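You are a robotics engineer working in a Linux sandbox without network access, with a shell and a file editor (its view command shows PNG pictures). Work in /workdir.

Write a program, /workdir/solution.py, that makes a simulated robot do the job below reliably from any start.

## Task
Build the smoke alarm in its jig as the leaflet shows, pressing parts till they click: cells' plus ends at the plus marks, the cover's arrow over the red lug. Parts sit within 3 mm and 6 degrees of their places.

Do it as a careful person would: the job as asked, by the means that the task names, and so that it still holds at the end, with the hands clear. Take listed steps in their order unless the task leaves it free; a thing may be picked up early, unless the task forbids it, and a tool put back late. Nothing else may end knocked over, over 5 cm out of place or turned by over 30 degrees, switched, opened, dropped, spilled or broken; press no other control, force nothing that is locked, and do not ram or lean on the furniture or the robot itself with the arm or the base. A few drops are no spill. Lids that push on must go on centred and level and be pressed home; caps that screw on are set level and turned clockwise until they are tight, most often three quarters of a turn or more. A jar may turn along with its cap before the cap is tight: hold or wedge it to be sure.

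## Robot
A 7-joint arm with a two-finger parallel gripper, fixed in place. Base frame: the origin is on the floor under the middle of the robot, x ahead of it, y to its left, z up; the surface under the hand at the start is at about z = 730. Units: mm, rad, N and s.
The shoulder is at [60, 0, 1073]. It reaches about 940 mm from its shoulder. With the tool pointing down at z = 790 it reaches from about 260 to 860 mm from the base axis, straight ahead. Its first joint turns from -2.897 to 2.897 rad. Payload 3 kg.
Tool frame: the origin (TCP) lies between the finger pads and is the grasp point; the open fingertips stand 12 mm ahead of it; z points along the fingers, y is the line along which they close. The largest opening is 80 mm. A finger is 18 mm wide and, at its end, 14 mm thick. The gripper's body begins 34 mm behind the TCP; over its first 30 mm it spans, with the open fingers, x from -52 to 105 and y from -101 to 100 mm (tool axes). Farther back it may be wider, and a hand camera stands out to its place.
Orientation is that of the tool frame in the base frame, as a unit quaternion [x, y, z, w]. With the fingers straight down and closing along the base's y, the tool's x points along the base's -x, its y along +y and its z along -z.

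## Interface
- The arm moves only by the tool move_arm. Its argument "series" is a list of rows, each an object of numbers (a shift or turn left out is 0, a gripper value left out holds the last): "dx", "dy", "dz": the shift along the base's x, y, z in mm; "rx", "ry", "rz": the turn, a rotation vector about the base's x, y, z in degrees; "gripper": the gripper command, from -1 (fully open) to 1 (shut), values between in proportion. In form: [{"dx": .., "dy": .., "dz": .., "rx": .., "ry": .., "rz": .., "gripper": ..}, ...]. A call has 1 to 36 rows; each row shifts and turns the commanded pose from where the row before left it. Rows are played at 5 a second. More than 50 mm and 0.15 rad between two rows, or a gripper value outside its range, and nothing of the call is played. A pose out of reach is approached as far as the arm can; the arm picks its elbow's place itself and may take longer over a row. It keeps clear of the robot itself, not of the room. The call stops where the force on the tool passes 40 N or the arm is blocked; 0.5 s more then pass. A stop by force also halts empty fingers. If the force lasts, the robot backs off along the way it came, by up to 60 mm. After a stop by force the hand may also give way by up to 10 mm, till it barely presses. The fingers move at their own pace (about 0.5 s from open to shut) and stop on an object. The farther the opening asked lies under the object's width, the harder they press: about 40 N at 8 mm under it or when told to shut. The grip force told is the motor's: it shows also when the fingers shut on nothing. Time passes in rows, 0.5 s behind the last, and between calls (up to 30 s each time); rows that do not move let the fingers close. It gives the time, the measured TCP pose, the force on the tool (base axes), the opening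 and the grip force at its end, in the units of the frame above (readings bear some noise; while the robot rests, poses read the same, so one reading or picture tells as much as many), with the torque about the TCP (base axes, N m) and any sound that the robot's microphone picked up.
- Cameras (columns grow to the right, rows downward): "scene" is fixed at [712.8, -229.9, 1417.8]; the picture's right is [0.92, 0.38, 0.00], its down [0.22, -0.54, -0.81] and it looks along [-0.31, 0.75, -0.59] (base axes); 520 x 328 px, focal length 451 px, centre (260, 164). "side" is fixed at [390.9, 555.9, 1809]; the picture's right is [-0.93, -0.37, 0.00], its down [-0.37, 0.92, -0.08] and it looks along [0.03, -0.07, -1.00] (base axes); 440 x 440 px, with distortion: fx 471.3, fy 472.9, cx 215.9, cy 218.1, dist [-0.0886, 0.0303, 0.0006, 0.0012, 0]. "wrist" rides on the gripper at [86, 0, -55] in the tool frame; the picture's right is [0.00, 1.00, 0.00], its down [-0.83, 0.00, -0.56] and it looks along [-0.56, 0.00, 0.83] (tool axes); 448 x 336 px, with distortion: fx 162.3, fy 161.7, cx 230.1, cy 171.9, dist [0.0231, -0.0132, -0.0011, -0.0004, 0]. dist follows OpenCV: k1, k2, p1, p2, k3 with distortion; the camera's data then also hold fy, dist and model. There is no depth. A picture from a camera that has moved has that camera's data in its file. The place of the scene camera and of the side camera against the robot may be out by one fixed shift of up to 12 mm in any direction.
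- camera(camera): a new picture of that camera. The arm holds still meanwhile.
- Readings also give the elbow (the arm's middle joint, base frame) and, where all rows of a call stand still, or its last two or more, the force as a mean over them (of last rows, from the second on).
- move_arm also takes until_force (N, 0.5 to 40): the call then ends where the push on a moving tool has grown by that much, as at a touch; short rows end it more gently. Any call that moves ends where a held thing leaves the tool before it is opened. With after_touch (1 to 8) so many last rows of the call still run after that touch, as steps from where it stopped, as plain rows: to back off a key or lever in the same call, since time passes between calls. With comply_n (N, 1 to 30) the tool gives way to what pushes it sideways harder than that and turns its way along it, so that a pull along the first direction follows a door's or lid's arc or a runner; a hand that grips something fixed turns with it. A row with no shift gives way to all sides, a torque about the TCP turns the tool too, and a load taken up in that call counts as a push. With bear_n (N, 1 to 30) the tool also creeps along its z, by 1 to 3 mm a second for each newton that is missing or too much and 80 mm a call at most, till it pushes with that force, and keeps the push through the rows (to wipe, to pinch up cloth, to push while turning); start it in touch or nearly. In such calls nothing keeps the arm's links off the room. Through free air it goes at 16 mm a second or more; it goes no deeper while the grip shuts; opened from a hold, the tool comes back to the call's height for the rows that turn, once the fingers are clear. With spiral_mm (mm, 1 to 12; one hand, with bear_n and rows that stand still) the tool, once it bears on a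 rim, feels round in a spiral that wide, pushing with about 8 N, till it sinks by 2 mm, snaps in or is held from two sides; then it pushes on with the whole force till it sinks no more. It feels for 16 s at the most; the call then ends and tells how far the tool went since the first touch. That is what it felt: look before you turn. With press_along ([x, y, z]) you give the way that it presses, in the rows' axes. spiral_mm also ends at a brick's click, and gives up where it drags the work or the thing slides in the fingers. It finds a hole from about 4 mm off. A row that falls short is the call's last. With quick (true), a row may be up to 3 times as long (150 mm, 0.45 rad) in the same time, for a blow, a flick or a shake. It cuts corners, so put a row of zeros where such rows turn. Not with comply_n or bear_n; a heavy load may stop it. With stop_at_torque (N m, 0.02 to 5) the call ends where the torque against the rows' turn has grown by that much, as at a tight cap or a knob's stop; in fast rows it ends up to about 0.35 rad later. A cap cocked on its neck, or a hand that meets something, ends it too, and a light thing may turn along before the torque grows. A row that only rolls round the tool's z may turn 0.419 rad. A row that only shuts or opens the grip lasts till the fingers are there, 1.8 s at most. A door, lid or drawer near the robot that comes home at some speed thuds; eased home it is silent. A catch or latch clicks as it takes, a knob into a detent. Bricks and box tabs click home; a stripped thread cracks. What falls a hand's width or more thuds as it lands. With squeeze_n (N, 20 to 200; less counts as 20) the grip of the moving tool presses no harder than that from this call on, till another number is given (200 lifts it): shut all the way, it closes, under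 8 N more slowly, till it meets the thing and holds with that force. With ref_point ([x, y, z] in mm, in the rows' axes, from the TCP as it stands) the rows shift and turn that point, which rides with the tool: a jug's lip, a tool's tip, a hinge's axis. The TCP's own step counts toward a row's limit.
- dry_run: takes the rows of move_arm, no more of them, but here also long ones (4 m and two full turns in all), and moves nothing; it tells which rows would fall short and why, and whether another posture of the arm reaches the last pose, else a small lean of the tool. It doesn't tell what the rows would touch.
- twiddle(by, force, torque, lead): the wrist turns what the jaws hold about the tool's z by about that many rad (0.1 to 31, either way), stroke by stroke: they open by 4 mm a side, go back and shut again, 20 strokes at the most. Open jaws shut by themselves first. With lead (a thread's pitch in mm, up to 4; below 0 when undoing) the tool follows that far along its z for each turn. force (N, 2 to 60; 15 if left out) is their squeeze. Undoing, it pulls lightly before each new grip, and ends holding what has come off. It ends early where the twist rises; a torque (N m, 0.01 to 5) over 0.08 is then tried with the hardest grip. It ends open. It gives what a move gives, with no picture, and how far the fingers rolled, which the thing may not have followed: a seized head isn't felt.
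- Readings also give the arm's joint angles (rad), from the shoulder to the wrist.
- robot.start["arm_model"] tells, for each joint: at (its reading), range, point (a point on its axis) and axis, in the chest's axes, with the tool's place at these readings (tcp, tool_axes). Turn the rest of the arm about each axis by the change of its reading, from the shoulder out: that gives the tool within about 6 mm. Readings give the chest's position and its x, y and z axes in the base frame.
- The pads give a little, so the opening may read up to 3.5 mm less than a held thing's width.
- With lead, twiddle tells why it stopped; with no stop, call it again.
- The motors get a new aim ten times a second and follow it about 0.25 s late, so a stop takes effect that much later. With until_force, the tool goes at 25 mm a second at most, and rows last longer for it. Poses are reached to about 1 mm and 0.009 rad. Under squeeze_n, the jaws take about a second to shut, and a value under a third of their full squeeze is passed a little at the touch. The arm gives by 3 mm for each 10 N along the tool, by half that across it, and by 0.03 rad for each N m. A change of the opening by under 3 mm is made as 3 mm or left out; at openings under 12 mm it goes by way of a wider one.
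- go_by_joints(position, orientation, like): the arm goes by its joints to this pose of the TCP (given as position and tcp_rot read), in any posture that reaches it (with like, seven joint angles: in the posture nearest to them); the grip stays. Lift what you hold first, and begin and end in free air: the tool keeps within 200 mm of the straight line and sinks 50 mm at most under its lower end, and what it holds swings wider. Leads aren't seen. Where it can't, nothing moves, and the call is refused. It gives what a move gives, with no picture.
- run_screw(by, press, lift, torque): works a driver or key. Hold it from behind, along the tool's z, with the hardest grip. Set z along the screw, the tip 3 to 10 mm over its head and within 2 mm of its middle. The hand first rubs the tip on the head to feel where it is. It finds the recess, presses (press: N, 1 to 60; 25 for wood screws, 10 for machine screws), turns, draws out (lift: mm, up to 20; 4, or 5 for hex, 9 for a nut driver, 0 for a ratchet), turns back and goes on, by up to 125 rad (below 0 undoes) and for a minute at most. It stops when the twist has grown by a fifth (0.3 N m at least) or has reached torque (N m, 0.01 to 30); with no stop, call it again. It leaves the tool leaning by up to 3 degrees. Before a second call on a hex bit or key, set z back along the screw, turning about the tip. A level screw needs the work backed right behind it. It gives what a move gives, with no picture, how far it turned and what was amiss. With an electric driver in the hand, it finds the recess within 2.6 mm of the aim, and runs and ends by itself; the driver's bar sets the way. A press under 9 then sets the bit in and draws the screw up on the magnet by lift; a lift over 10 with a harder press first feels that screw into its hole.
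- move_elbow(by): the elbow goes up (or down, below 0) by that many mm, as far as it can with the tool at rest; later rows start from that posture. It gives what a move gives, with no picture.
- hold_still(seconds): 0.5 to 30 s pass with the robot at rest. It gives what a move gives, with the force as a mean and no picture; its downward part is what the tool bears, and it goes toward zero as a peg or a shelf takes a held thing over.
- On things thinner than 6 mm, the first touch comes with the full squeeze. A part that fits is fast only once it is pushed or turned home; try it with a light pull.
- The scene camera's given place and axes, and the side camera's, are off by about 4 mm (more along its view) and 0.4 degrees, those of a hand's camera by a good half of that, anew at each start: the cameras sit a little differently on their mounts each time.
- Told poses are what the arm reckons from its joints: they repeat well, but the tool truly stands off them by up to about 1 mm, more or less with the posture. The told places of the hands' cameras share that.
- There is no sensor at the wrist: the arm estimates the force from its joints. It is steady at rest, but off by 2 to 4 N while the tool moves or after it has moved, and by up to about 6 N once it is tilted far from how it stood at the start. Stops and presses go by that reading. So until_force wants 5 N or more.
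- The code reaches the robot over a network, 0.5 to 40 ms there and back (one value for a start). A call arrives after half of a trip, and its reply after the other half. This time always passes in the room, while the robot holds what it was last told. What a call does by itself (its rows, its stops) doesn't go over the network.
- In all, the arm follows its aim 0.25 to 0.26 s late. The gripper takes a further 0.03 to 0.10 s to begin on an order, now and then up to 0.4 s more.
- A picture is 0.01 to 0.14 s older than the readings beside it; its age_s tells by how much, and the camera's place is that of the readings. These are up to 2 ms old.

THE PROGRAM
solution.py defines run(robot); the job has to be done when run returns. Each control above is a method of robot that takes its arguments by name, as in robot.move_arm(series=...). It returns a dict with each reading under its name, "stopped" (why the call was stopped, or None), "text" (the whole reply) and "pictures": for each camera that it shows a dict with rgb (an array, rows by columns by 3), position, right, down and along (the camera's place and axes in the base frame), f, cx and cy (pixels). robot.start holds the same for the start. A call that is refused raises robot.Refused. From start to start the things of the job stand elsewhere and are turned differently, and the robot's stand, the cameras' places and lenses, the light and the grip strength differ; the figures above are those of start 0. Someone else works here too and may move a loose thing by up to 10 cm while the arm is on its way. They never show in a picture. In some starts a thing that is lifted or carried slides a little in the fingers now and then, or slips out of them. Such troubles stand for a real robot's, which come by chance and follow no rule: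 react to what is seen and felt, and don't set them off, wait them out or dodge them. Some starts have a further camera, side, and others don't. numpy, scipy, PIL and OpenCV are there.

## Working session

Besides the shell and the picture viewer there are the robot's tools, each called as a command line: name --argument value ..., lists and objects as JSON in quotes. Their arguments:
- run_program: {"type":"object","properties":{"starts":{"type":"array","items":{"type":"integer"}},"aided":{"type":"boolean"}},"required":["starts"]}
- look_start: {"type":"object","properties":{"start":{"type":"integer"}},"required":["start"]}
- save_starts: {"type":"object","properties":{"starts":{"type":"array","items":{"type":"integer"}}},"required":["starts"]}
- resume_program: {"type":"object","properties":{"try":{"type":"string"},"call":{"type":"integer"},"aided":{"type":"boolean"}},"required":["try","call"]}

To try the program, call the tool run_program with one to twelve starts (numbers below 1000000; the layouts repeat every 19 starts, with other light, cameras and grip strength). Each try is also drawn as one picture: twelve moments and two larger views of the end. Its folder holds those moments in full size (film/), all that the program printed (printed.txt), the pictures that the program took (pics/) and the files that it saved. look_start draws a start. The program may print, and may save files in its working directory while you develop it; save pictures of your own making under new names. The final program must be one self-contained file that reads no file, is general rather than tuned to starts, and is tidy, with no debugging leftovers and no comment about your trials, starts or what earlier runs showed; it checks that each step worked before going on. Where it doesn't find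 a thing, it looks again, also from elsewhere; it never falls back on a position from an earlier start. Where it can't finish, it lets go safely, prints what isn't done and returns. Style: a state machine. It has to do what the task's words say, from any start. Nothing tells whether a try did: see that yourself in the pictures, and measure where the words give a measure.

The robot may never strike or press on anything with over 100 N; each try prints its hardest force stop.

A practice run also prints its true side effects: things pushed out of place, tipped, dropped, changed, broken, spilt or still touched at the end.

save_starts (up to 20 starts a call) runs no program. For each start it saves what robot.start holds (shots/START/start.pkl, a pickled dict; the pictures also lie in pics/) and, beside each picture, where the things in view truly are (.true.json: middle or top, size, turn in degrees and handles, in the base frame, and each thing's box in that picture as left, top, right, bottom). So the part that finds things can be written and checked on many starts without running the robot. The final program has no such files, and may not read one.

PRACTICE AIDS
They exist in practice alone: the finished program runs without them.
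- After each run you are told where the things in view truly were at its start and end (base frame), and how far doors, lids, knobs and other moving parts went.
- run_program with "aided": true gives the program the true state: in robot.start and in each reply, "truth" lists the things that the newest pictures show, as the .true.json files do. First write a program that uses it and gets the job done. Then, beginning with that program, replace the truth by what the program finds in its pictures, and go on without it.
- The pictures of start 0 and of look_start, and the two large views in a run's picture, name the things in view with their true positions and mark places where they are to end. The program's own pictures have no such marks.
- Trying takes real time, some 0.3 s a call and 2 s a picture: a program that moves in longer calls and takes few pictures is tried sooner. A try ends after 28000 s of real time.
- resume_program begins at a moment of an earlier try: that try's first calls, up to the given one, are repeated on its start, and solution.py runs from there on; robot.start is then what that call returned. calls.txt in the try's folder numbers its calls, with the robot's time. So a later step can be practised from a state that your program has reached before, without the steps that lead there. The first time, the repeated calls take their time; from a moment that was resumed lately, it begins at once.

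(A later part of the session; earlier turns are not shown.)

```bash
cd /workdir && cat solution.py && wc -l src/*.py && cat build.py && ls
```

```text
import sys; sys.path.insert(0,'/workdir')
from harness import run
    62 src/a_base.py
   189 src/b_model.py
   303 src/c_view.py
    65 src/d_kin.py
   118 src/e_arm.py
   112 src/f_room.py
   107 src/g_grips.py
   345 src/h_find.py
   149 src/i_bench.py
    96 src/j_survey.py
   134 src/k_job.py
   465 src/l_machine.py
  2145 total
import glob,sys
src=''.join(open(f).read() for f in sorted(glob.glob('/workdir/src/*.py')))
open('/workdir/core.py','w').write(src)
if len(sys.argv)>1: open('/workdir/solution.py','w').write(src)
__pycache__
build.py
core.py
dev.py
dev2.py
ed.py
harness.py
lg.sh
lib.py
pc.py
pics
runs
sh.py
shots
sm.py
solution.py
src
start0
tmp
```

```bash
cd /workdir && cat src/a_base.py src/b_model.py src/c_view.py
```

```text
import itertools
import math
import re
from dataclasses import dataclass, replace
from functools import cached_property, lru_cache

import cv2
import numpy as np
from scipy import ndimage
from scipy.spatial.transform import Rotation


# ---------------------------------------------------------------- frames

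def frame(x=0.0, y=0.0, z=0.0, yaw=0.0, pitch=0.0, roll=0.0):
    """A 4x4 pose; the angles are in degrees, about z, then the new y, then the new x."""
    a, b, c = math.radians(yaw), math.radians(pitch), math.radians(roll)
    ca, sa, cb, sb, cc, sc = math.cos(a), math.sin(a), math.cos(b), math.sin(b), math.cos(c), math.sin(c)
    return np.array([[ca * cb, ca * sb * sc - sa * cc, ca * sb * cc + sa * sc, x],
                     [sa * cb, sa * sb * sc + ca * cc, sa * sb * cc - ca * sc, y],
                     [-sb, cb * sc, cb * cc, z],
                     [0.0, 0.0, 0.0, 1.0]])


def inverse(pose):
    return np.linalg.inv(pose)


def apply(pose, points):
    return np.asarray(points, float) @ pose[:3, :3].T + pose[:3, 3]


def shifted(pose, x=0.0, y=0.0, z=0.0):
    """The pose moved along the outer frame's axes."""
    return frame(x, y, z) @ pose


def nudged(pose, twist, about):
    """The pose moved by twist[:3] and turned by the rotation vector twist[3:] about a point."""
    turn = cv2.Rodrigues(np.asarray(twist[3:], float))[0]
    out = np.eye(4)
    out[:3, :3] = turn @ pose[:3, :3]
    out[:3, 3] = turn @ (pose[:3, 3] - about) + about + twist[:3]
    return out


def turn_between(start, end):
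    """Rotation vector that takes the axes of one pose to those of another."""
    return Rotation.from_matrix(end[:3, :3] @ start[:3, :3].T).as_rotvec()


def norm(vector):
    return float(np.linalg.norm(vector))


def heading(vector):
    return math.degrees(math.atan2(vector[1], vector[0]))


def wrap(degrees):
    return (degrees + 180.0) % 360.0 - 180.0


# ---------------------------------------------------------------- solid models

# Colours as multiples of the table's colour.
COLOURS = {
    "table": (1.0, 1.0, 1.0), "white": (1.05, 1.12, 1.30), "black": (0.14, 0.148, 0.17),
    "grey": (0.42, 0.46, 0.56), "mesh": (0.37, 0.37, 0.38), "navy": (0.31, 0.43, 0.68),
    "green": (0.23, 0.53, 0.37), "orange": (1.12, 0.59, 0.28), "purple": (0.50, 0.36, 0.90),
    "blue": (0.26, 0.50, 1.05), "red": (1.0, 0.31, 0.31), "teal": (0.29, 0.73, 0.77),
    "yellow": (1.12, 0.96, 0.24), "brass": (0.85, 0.69, 0.23), "indigo": (0.28, 0.26, 0.56),
    "lilac": (0.72, 0.53, 1.02), "paper": (1.12, 1.16, 1.25), "print": (0.62, 0.66, 0.77),
    "rim": (0.70, 0.76, 0.90), "lettering": (0.60, 0.61, 0.90),
}


@dataclass
class Solid:
    """An upright prism with a round or a square outline, hollow if it has a bore."""
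    round: bool
    half: tuple
    z: tuple
    colour: str
    at: tuple = (0.0, 0.0)
    bore: tuple = None
    yaw: float = 0.0
    traced: bool = True


def disc(radius, z, colour, at=(0.0, 0.0), bore=None, traced=True):
    return Solid(True, (radius, radius), z, colour, at, bore and (bore, bore), 0.0, traced)


def block(half, z, colour, at=(0.0, 0.0), bore=None, yaw=0.0, traced=True):
    return Solid(False, half, z, colour, at, bore, yaw, traced)


def slab_span(start, step, low, high):
    step = np.where(np.abs(step) < 1e-9, 1e-9, step)
    a, b = (low - start) / step, (high - start) / step
    return np.minimum(a, b), np.maximum(a, b)


def outline_span(is_round, half, start, step):
    """Where flat rays enter and leave an outline."""
    if not is_round:
        (a0, a1), (b0, b1) = (slab_span(start[k], step[:, k], -half[k], half[k]) for k in (0, 1))
        return np.maximum(a0, b0), np.minimum(a1, b1)
    a = (step ** 2).sum(1) + 1e-12
    b = step @ start
    square = b * b - a * (start @ start - half[0] ** 2)
    root = np.sqrt(np.maximum(square, 0.0))
    return np.where(square > 0, (-b - root) / a, np.inf), np.where(square > 0, (-b + root) / a, -np.inf)


def cast(solids, eye, rays):
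    """For each ray from the eye: how far it goes and which solid it meets (-1: none)."""
    reach = np.full(len(rays), np.inf)
    met = np.full(len(rays), -1)
    for index, solid in enumerate(solids):
        axes = frame(yaw=solid.yaw)[:2, :2]
        start, step = (eye[:2] - solid.at) @ axes, rays[:, :2] @ axes
        z0, z1 = slab_span(eye[2], rays[:, 2], *solid.z)
        t0, t1 = outline_span(solid.round, solid.half, start, step)
        t0, t1 = np.maximum(t0, z0), np.minimum(t1, z1)
        if solid.bore:
            b0, b1 = outline_span(solid.round, solid.bore, start, step)
            t0 = np.where((b0 <= t0) & (t0 < b1), b1, t0)
        nearer = (t0 <= t1) & (t0 > 0) & (t0 < reach)
        reach[nearer], met[nearer] = t0[nearer], index
    return reach, met


def unit_outline(is_round, half, pitch):
    """Points along an outline, in units of its half sizes, and its directions there."""
    if is_round:
        count = int(np.clip(2 * math.pi * half[0] / pitch, 12, 120))
        angle = (np.arange(count) + 0.5) * 2 * math.pi / count
        return np.c_[np.cos(angle), np.sin(angle)], np.c_[-np.sin(angle), np.cos(angle)]
    points, along = [], []
    for axis in (0, 1):
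        span = max(0.2, 1 - 1.3 / half[axis])
        for t in np.linspace(-span, span, int(np.clip(2 * half[axis] / pitch, 2, 30))):
            for side in (-1.0, 1.0):
                points.append((side, t) if axis else (t, side))
                along.append((0.0, 1.0) if axis else (1.0, 0.0))
    return np.array(points), np.array(along)


def edge_marks(solids, eye, pitch):
    """Places on the solids' edges and silhouettes, as rows of
    (solid, on the bore?, u, v, w in units of the solid, direction of the edge)."""
    rows = []
    for index, solid in enumerate(solids):
        if not solid.traced:
            continue
        height = solid.z[1] - solid.z[0]
        for inner, half in enumerate((solid.half, solid.bore) if solid.bore else (solid.half,)):
            points, along = unit_outline(solid.round, half, pitch)
            ones = np.ones(len(points))
            for level in (1.0, 0.0) if height > 0.5 else (1.0,):
                rows.append(np.c_[index * ones, inner * ones, points, level * ones, along, 0 * ones])
        if height < 3:
            continue
        corners = [(-1, -1), (-1, 1), (1, -1), (1, 1)]
        if solid.round:
            offset = eye[:2] - solid.at
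            if norm(offset) <= solid.half[0]:
                continue
            middle, spread = math.atan2(offset[1], offset[0]), math.acos(solid.half[0] / norm(offset))
            corners = [(math.cos(middle + s), math.sin(middle + s)) for s in (-spread, spread)]
        levels = np.linspace(1.3 / height, 1 - 1.3 / height, max(2, int(height / pitch)))
        rows.append(np.array([(index, 0, u, v, w, 0, 0, 1) for u, v in corners for w in levels], float))
    return np.vstack(rows)


def mark_places(solids, marks):
    """Positions and directions of edge marks in the model's frame."""
    table = np.array([(*s.half, *(s.bore or s.half), *s.at, *s.z, math.radians(s.yaw)) for s in solids])
    row = table[marks[:, 0].astype(int)]
    flat = marks[:, 2:4] * np.where(marks[:, 1:2] > 0, row[:, 2:4], row[:, 0:2])
    cos, sin = np.cos(row[:, 8]), np.sin(row[:, 8])
    points = np.c_[row[:, 4] + cos * flat[:, 0] - sin * flat[:, 1], row[:, 5] + sin * flat[:, 0] + cos * flat[:, 1],
                   row[:, 6] + marks[:, 4] * (row[:, 7] - row[:, 6])]
    return points, np.c_[cos * marks[:, 5] - sin * marks[:, 6], sin * marks[:, 5] + cos * marks[:, 6], marks[:, 7]]


# ---------------------------------------------------------------- the kit

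def polar(radius, degrees):
    return radius * math.cos(math.radians(degrees)), radius * math.sin(math.radians(degrees))


def film(level):
    return level, level + 0.02


def optic(colour):
    lenses = [block((0.02, 1.65), (10.15, 13.45), "black", (side * 3.95, 0)) for side in (-1, 1)]
    return [block((3.95, 5.8), (0, 18.5), colour)] + lenses


JIG_TOP = 10.0
JIG = ([disc(87.8, (0, JIG_TOP), "navy")]
       + [block((3.3, 14.1), (JIG_TOP, 16.1), "white", polar(76.8, a), yaw=a) for a in (30, 90, 150, 210, 330)]
       + [block((5.0, 5.4), (JIG_TOP, 15.8), "red", (x, -76.5)) for x in (-13.05, 13.05)]
       + [block((9, 10), (0, 6), "white", (x, 0), traced=False) for x in (-97, 97)])

# The table top around the jig, which is screwed to it, and the floor beyond its two open edges.
TABLE_X, TABLE_Y = (-372.0, 560.0), (-242.0, 200.0)
FLOOR = [block((900, 2000), (-1, 0), "black", (TABLE_X[0] - 905, 0)), block((2000, 900), (-1, 0), "black", (0, TABLE_Y[0] - 905))]

SHELL = ([disc(69.3, (0, 14.9), "white", bore=66.9), disc(67, (0, 3), "white", traced=False),
          block((6.55, 5.3), (0, 5.2), "red", (0, -74.4))]
         + [disc(5, (3, 8), "white", at, traced=False) for at in ((0, 0), (50, 0), (-50, 0), (-28, 22), (24, -22))]
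         + [disc(4, (3, 15), "white", at, traced=False) for at in ((-24, -22), (28, 22))]
         + [block((28.3, 9.9), (3, 9.4), "white", (0, y), (26.1, 7.7), traced=False) for y in (-47, 47)]
         + [block(half, film(3), "red", (35, y)) for y in (46, -44.7) for half in ((3.8, 0.9), (0.9, 3.8))])

BOARD = ([block((58, 28.9), (0, 1.7), "green"),
          block((5.5, 6.55), film(1.7), "orange", (-8.1, 0.6)), block((5.5, 6.55), film(1.7), "purple", (8.1, 0.6)),
          disc(8.9, (1.7, 5.6), "black", (-43.1, 4.0), 6.5), disc(7.1, (1.7, 7.6), "white", (-40.2, -20.5), 5.2),
          block((7.05, 12.3), (1.7, 6.8), "black", (44.85, -11), (5.8, 10.6)),
          disc(6.3, (1.7, 18.8), "indigo", (46.1, 19.1), traced=False)]
         + [disc(2, (1.7, 7), "white", (0, y), traced=False) for y in (-13, 13)])

CHAMBER = [disc(19.65, (0, 9.25), "black", bore=17), disc(17, (0, 3), "black", traced=False),
           block((6.25, 8.3), (3, 7.3), "orange", (-8, 0), (4.4, 6.3)),
           block((6.25, 8.3), (3, 7.3), "purple", (8, 0), (4.4, 6.3))]

COVER = ([disc(72.8, (0, 26.3), "white"), disc(70.9, (26.3, 29.3), "white"), disc(26.6, (29.3, 43.6), "white", traced=False),
          disc(9.2, (29.3, 33.5), "white", (45.2, -20), 6, traced=False),
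          disc(2.7, film(29.3), "red", (-40, -20.5)), disc(10.3, film(29.3), "print", (-45.9, 6.05))]
         + [block((1.5, 3.2), film(29.3), "red", np.add((0, -59.9), polar(1.5, a)), yaw=a) for a in (90, 210, 330)])

MODELS = {
    "jig": JIG, "leaflet": [block((210, 150), (-2, 0), "paper", (0, 150))],
    "shell": SHELL, "board": BOARD, "chamber": CHAMBER, "cover": COVER,
    "emitter": optic("orange"), "receiver": optic("purple"),
    "horn": [disc(12.25, (4.5, 16), "brass"), disc(6, (0, 4.5), "brass"), disc(2.7, film(16), "black")],
    "pipe": [disc(5.65, (6, 21.5), "red"), disc(4.15, (0, 6), "red")],
    "radio": [block((6.3, 11.3), (5.5, 19.5), "blue"), block((4.6, 9.8), (0, 5.5), "black")],
    "screen": [disc(22.3, (0, 24.7), "mesh", bore=20.3), disc(22.3, (24.7, 26.5), "rim", bore=20.0),
               disc(20.3, (0, 0.5), "mesh", traced=False)],
    "lid": [disc(22.3, (4.3, 11.8), "grey"), disc(19.5, (0, 4.3), "grey", traced=False)],
    "cell": [disc(6.85, (-24.3, 15), "indigo"), disc(6.85, (15, 24.3), "lilac")],
    "button": [disc(8.1, (6, 12.5), "teal"), disc(5.2, (0, 6), "teal")],
    "cap": [disc(29.5, (0, 16.1), "yellow"), disc(7.5, (16.1, 28), "yellow")],
}


# ---------------------------------------------------------------- pictures

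CAMERA_MOUNT = frame(85.6, 0.0, -53.9, yaw=90.0, roll=-34.2)


def hand_solids(width):
    """What the hand hides from its own camera, in the tool's frame."""
    solids = [block((24, 110), (-120, -32.5), "white")]
    for side in (-1, 1):
        solids.append(block((10.3, 8.5), (-9.5, 13.3), "black", (0, side * (width / 2 + 7.2))))
        solids.append(block((11.5, 8), (-17, -9.5), "white", (0, side * (width / 2 + 13))))
        solids.append(block((12.5, 9.5), (-34, -17), "white", (0, side * (width / 2 + 19))))
    return solids


def table_colour(rgb, tint):
    """The commonest bright colour whose tint lies near the given one."""
    pixels = cv2.blur(rgb.astype(np.float32), (5, 5))[::4, ::4].reshape(-1, 3)
    pixels = pixels[(pixels.min(1) > 40) & (pixels.max(1) < 245)]
    tints = np.log(pixels[:, [0, 2]] / pixels[:, 1:2])
    centre, near = np.log(tint), pixels
    for radius in (0.07, 0.05, 0.035, 0.035):
        close = np.linalg.norm(tints - centre, axis=1) < radius
        if close.sum() > 30:
            centre, near = np.median(tints[close], axis=0), pixels[close]
    return np.percentile(near[:, 1], 60) * np.array([math.exp(centre[0]), 1.0, math.exp(centre[1])])


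def split_colours(colours):
    """Tint and lightness, both on a logarithmic scale."""
    logs = np.log(np.maximum(colours, 0) + 0.04)
    light = logs.mean(-1)
    return logs - light[..., None], light


def widened(image, margin):
    return cv2.dilate(image, cv2.getStructuringElement(cv2.MORPH_ELLIPSE, (2 * margin + 1,) * 2))


class View:
    """A wrist picture with its lens and pose; colours are multiples of the table's."""

    def __init__(self, picture, width, mount):
        self.focal = np.array([picture["f"], picture.get("fy", picture["f"])], float)
        self.centre = np.array([picture["cx"], picture["cy"]], float)
        self.dist = np.array(picture.get("dist", np.zeros(5)), float)
        told = np.eye(4)
        told[:3, :3] = Rotation.from_matrix(np.array([picture[k] for k in ("right", "down", "along")]).T).as_matrix()
        told[:3, 3] = picture["position"]
        self.tool = told @ inverse(CAMERA_MOUNT)
        self.mount = mount
        self.hand = hand_solids(width)
        rgb = np.asarray(picture["rgb"])
        body = rgb[-25:, 100:-100].reshape(-1, 3).mean(0)
        colour = table_colour(rgb[:235], np.array([1.045 * body[0], 0.895 * body[2]]) / body[1])
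        self.image = (rgb / colour).astype(np.float32)
        self.likenesses = {}

    @property
    def pose(self):
        return self.tool @ self.mount

    @property
    def eye(self):
        return self.pose[:3, 3]

    def project(self, points):
        local = apply(inverse(self.pose), points)
        depth = np.maximum(local[..., 2], 1e-3)
        x, y = np.clip(local[..., 0] / depth, -1.7, 1.7), np.clip(local[..., 1] / depth, -1.4, 1.4)
        k1, k2, p1, p2, k3 = self.dist
        r = x * x + y * y
        gain = 1 + r * (k1 + r * (k2 + r * k3))
        bent = np.stack([x * gain + 2 * p1 * x * y + p2 * (r + 2 * x * x),
                         y * gain + p1 * (r + 2 * y * y) + 2 * p2 * x * y], -1)
        return bent * self.focal + self.centre

    def rays(self, pixels):
        lens = np.array([[self.focal[0], 0, self.centre[0]], [0, self.focal[1], self.centre[1]], [0, 0, 1]])
        flat = cv2.undistortPoints(np.asarray(pixels, float).reshape(-1, 1, 2), lens, self.dist).reshape(-1, 2)
        rays = np.c_[flat, np.ones(len(flat))] @ self.pose[:3, :3].T
        return rays / np.linalg.norm(rays, axis=1, keepdims=True)

    def inside(self, pixels, margin=3):
        size = np.array(self.image.shape[1::-1])
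        return ((pixels > margin) & (pixels < size - 1 - margin)).all(-1)

    def sees(self, point):
        pixel = self.project(point)
        return self.inside(pixel) and self.unblocked[int(pixel[1]), int(pixel[0])] > 0

    def sample(self, pixels, image=None, method=cv2.INTER_CUBIC):
        """Colours at a two-dimensional array of pixel places."""
        pixels = pixels.astype(np.float32)
        return cv2.remap(self.image if image is None else image, pixels[..., 0], pixels[..., 1],
                         method, borderMode=cv2.BORDER_REPLICATE)

    def cast(self, solids, pose, rays):
        back = inverse(pose)
        return cast(solids, apply(back, self.eye), rays @ back[:3, :3].T)

    def render(self, solids, pose, outline=None):
        """For each pixel, which of the solids it shows (-1: none)."""
        height, width = self.image.shape[:2]
        low, high = np.zeros(2, int), np.array([width, height])
        if outline is not None:
            pixels = self.project(outline)
            low, high = (np.clip(corner, 0, high).astype(int) for corner in (pixels.min(0) - 2, pixels.max(0) + 3))
        shown = np.full((height, width), -1)
        if (high > low).all():
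            step = 1 + (high - low).max() // 110
            y, x = np.mgrid[low[1]:high[1]:step, low[0]:high[0]:step] + (step - 1) / 2
            met = self.cast(solids, pose, self.rays(np.c_[x.ravel(), y.ravel()]))[1].reshape(x.shape)
            window = shown[low[1]:high[1], low[0]:high[0]]
            window[:] = met.repeat(step, 0).repeat(step, 1)[:window.shape[0], :window.shape[1]]
        return shown

    @cached_property
    def unblocked(self):
        """1 where the hand leaves the view free, else 0."""
        return 1 - widened((self.render(self.hand, self.tool) >= 0).astype(np.float32), 5)

    @cached_property
    def shades(self):
        return split_colours(cv2.GaussianBlur(self.image, (0, 0), 0.7))

    @cached_property
    def open_table(self):
        """Where the picture shows wide stretches of table."""
        labels = ndimage.label(ndimage.binary_opening(self.likeness("table") > 0.6, np.ones((5, 5))))[0]
        wide = (np.bincount(labels.ravel()) > 700)[labels] & (labels > 0)
        return ndimage.binary_dilation(wide, iterations=4, mask=self.likeness("table") > 0.15)

    def likeness(self, colour):
        """How much each pixel looks like a colour, in light or shade and under more or less sheen."""
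        if colour not in self.likenesses:
            tint, light = self.shades
            own_tint, own_light = split_colours(np.array(COLOURS[colour], np.float32))
            share = np.clip(tint @ own_tint / (own_tint @ own_tint + 1e-6), 0.7, 1.4)
            off = np.linalg.norm(tint - share[..., None] * own_tint, axis=-1)
            off /= 0.028 + 0.11 * norm(own_tint) + 0.011 * np.exp(-light)
            dim = np.maximum(np.abs(light - own_light + 0.15) - 0.35, 0) / 0.22
            self.likenesses[colour] = np.exp(-0.5 * (off ** 2 + dim ** 2)).astype(np.float16)
        return self.likenesses[colour].astype(np.float32)


# ---------------------------------------------------------------- fitting models to pictures

def contrast_filter(inner, outer):
    """Weights over R, G, B that rise by 1 from the outer colour to the inner and are little moved by shadows."""
    step = np.array(COLOURS[inner]) - COLOURS[outer]
    light = step.mean()
    weights = step - light + 0.6 * math.copysign(max(abs(light) - 0.35, 0.0), light)
    if norm(weights) < 0.1:
        return None
    return weights / (weights @ step)


@dataclass
class Trace:
    """The edges of a model that one picture should show."""
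    view: View
    marks: np.ndarray
    points: np.ndarray
    normals: np.ndarray
    filters: np.ndarray
    found: np.ndarray = None
    strength: np.ndarray = None


def visible_edges(view, solids, pose, ground="table", others=(), pitch=1.5):
    """Edge marks that are in view and part two different colours, with their normals in the picture."""
    marks = edge_marks(solids, apply(inverse(pose), view.eye), pitch)
    points, along = mark_places(solids, marks)
    world = apply(pose, points)
    pixels = view.project(world)
    tangent = view.project(apply(pose, points + 0.2 * along)) - pixels
    normals = tangent[:, ::-1] * (1, -1) / (np.linalg.norm(tangent, axis=1, keepdims=True) + 1e-9)
    offsets = np.array([-1.6, -0.15, 0.15, 1.6])
    rays = view.rays(pixels[:, None] + offsets[:, None] * normals[:, None])
    reach, met = view.cast(solids, pose, rays)
    names = list(COLOURS)
    colour = np.array([names.index(s.colour) for s in solids] + [names.index(ground)])[met]
    own = reach.copy()
    for other, place in others:
        distance, met = view.cast(other, place, rays)
        nearer = distance < reach
        reach[nearer] = distance[nearer]
        colour[nearer] = np.array([names.index(s.colour) for s in other])[met[nearer]]
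    hand = np.isfinite(view.cast(view.hand, view.tool, rays)[0]).reshape(-1, 4).any(1)
    colour, reach, own = colour.reshape(-1, 4), reach.reshape(-1, 4), own.reshape(-1, 4)
    distance = np.linalg.norm(world - view.eye, axis=1)
    keep = view.inside(pixels) & ~hand & (reach[:, 1:3].min(1) > distance - np.where(marks[:, 7] > 0, 3.0, 0.8))
    keep &= own[:, 1:3].min(1) < distance + 6
    keep &= (colour[:, 0] == colour[:, 1]) & (colour[:, 2] == colour[:, 3]) & (colour[:, 1] != colour[:, 2])
    filters = np.zeros((len(marks), 3))
    for a, b in set(zip(colour[keep, 1], colour[keep, 2])):
        weights = contrast_filter(names[b], names[a])
        if weights is not None:
            filters[(colour[:, 1] == a) & (colour[:, 2] == b)] = weights
    keep &= filters.any(1)
    return Trace(view, marks[keep], points[keep], normals[keep], filters[keep])


def search_edges(trace, pose, span):
    """Looks across each expected edge, up to span pixels either way, for the colour step that belongs there."""
    pixels = trace.view.project(apply(pose, trace.points))
    across = np.arange(-span - 2.0, span + 2.01, 0.5)
    line = pixels[:, None] + across[:, None] * trace.normals[:, None]
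    side = trace.normals[:, None, ::-1] * (1, -1)
    colours = sum(trace.view.sample(line + k * side) for k in (-1, 0, 1)) / 3
    profile = np.einsum("nkc,nc->nk", colours, trace.filters)
    slope = ndimage.gaussian_filter1d(profile, 1.5, axis=1, order=1, mode="nearest")
    middle = slope[:, 1:-1]
    peaks = (middle >= slope[:, :-2]) & (middle > slope[:, 2:]) & (np.abs(across[1:-1]) <= span)
    best = 1 + np.argmax(np.where(peaks, middle * np.exp(-0.5 * (across[1:-1] / span) ** 2), -1), axis=1)
    rows = np.arange(len(best))
    before, top, after = slope[rows, best - 1], slope[rows, best], slope[rows, best + 1]
    offset = across[best] + 0.25 * (before - after) / np.minimum(before - 2 * top + after, -1e-9)
    trace.found = pixels + np.clip(offset, -span, span)[:, None] * trace.normals
    trace.strength = np.where(peaks[rows, best - 1], np.clip(top * 7, 0, 1), 0.0)


def misfit(trace, pose):
    return ((trace.view.project(apply(pose, trace.points)) - trace.found) * trace.normals).sum(1)


def robust_weights(trace, errors, scale):
    return trace.strength / (1 + (errors / scale) ** 2) ** 2


def agreement(traces, pose):
    """The share of the expected edges that are seen where the pose puts them."""
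    seen = [np.minimum(t.strength * 3, 1) * np.exp(-0.5 * (misfit(t, pose) / 0.8) ** 2) for t in traces]
    return float(np.concatenate(seen).mean()) if seen else 0.0


STEPS = np.array([0.05, 0.05, 0.05, 0.001, 0.001, 0.001])
ON_TABLE = (5.0, 5.0, 0.0, 0.0, 0.0, 20.0)


def fit(views, solids, pose, leeway=ON_TABLE, spans=(4, 2.5, 1.5), ground="table", others=(), tool=None):
    """Moves a model until its edges lie on those in the pictures. The leeway is how far the pose may be off
    (mm, degrees) along and about the base's axes, or those of a tool that holds it. Returns the pose and its agreement."""
    sigma = np.array(leeway, float) * np.r_[np.ones(3), np.full(3, math.pi / 180)]
    free = np.flatnonzero(sigma)
    basis = np.kron(np.eye(2), np.eye(3) if tool is None else tool[:3, :3])
    pivot = np.array([0, 0, sum(solids[0].z) / 2]) if tool is None else apply(inverse(pose), tool[:3, 3])
    pitch = max(1.0, solids[0].half[0] / 20)
    total, traces = np.zeros(len(free)), []
    for span in spans:
        traces = [t for t in (visible_edges(v, solids, pose, ground, others, pitch) for v in views) if len(t.points) > 5]
        if not traces:
            return pose, 0.0
        for trace in traces:
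            search_edges(trace, pose, span)
        for scale in (span, span / 1.5, span / 2, span / 2):
            about = apply(pose, pivot)
            normal = np.diag(1 / sigma[free] ** 2)
            pull = normal @ total
            for trace in traces:
                errors = misfit(trace, pose)
                slopes = np.array([(misfit(trace, nudged(pose, basis[:, k] * STEPS[k], about)) - errors) / STEPS[k]
                                   for k in free])
                weights = robust_weights(trace, errors, scale) * min(2.0, 80 / len(errors))
                normal = normal + (slopes * weights) @ slopes.T
                pull = pull + (slopes * weights) @ errors
            step = -np.linalg.solve(normal, pull)
            total = total + step
            pose = nudged(pose, basis[:, free] @ step, about)
    return pose, agreement(traces, pose)


def calibrate(views, jig):
    """Fits the camera's mount and the jig's place on the table together; the jig's height is known by touch."""
    mount = views[0].mount

    def changed(step):
        return (nudged(mount, step[:6], mount[:3, 3]),
                nudged(jig, np.r_[step[6:8], 0, 0, 0, step[8]], jig[:3, 3]))

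    def errors_at(step):
        new_mount, new_jig = changed(step)
        for view in views:
            view.mount = new_mount
        return np.concatenate([misfit(t, new_jig) for t in traces])

    sizes = np.r_[STEPS, STEPS[[0, 1, 5]]]
    for span in (10, 8, 5, 3, 2, 1.5):
        traces = [t for t in (visible_edges(v, JIG, jig, pitch=3) for v in views) if len(t.points) > 20]
        for trace in traces:
            search_edges(trace, jig, span)
        strength = np.concatenate([t.strength for t in traces])
        for scale in (span, span / 1.5, span / 2):
            errors = errors_at(np.zeros(9))
            slopes = np.array([(errors_at(step) - errors) / size for step, size in zip(np.diag(sizes), sizes)])
            weights = strength / (1 + (errors / scale) ** 2) ** 2
            normal = (slopes * weights) @ slopes.T + np.diag(1e-3 / sizes ** 2)
            mount, jig = changed(-np.linalg.solve(normal, (slopes * weights) @ errors))
        errors_at(np.zeros(9))
    return mount, jig, agreement(traces, jig)
```

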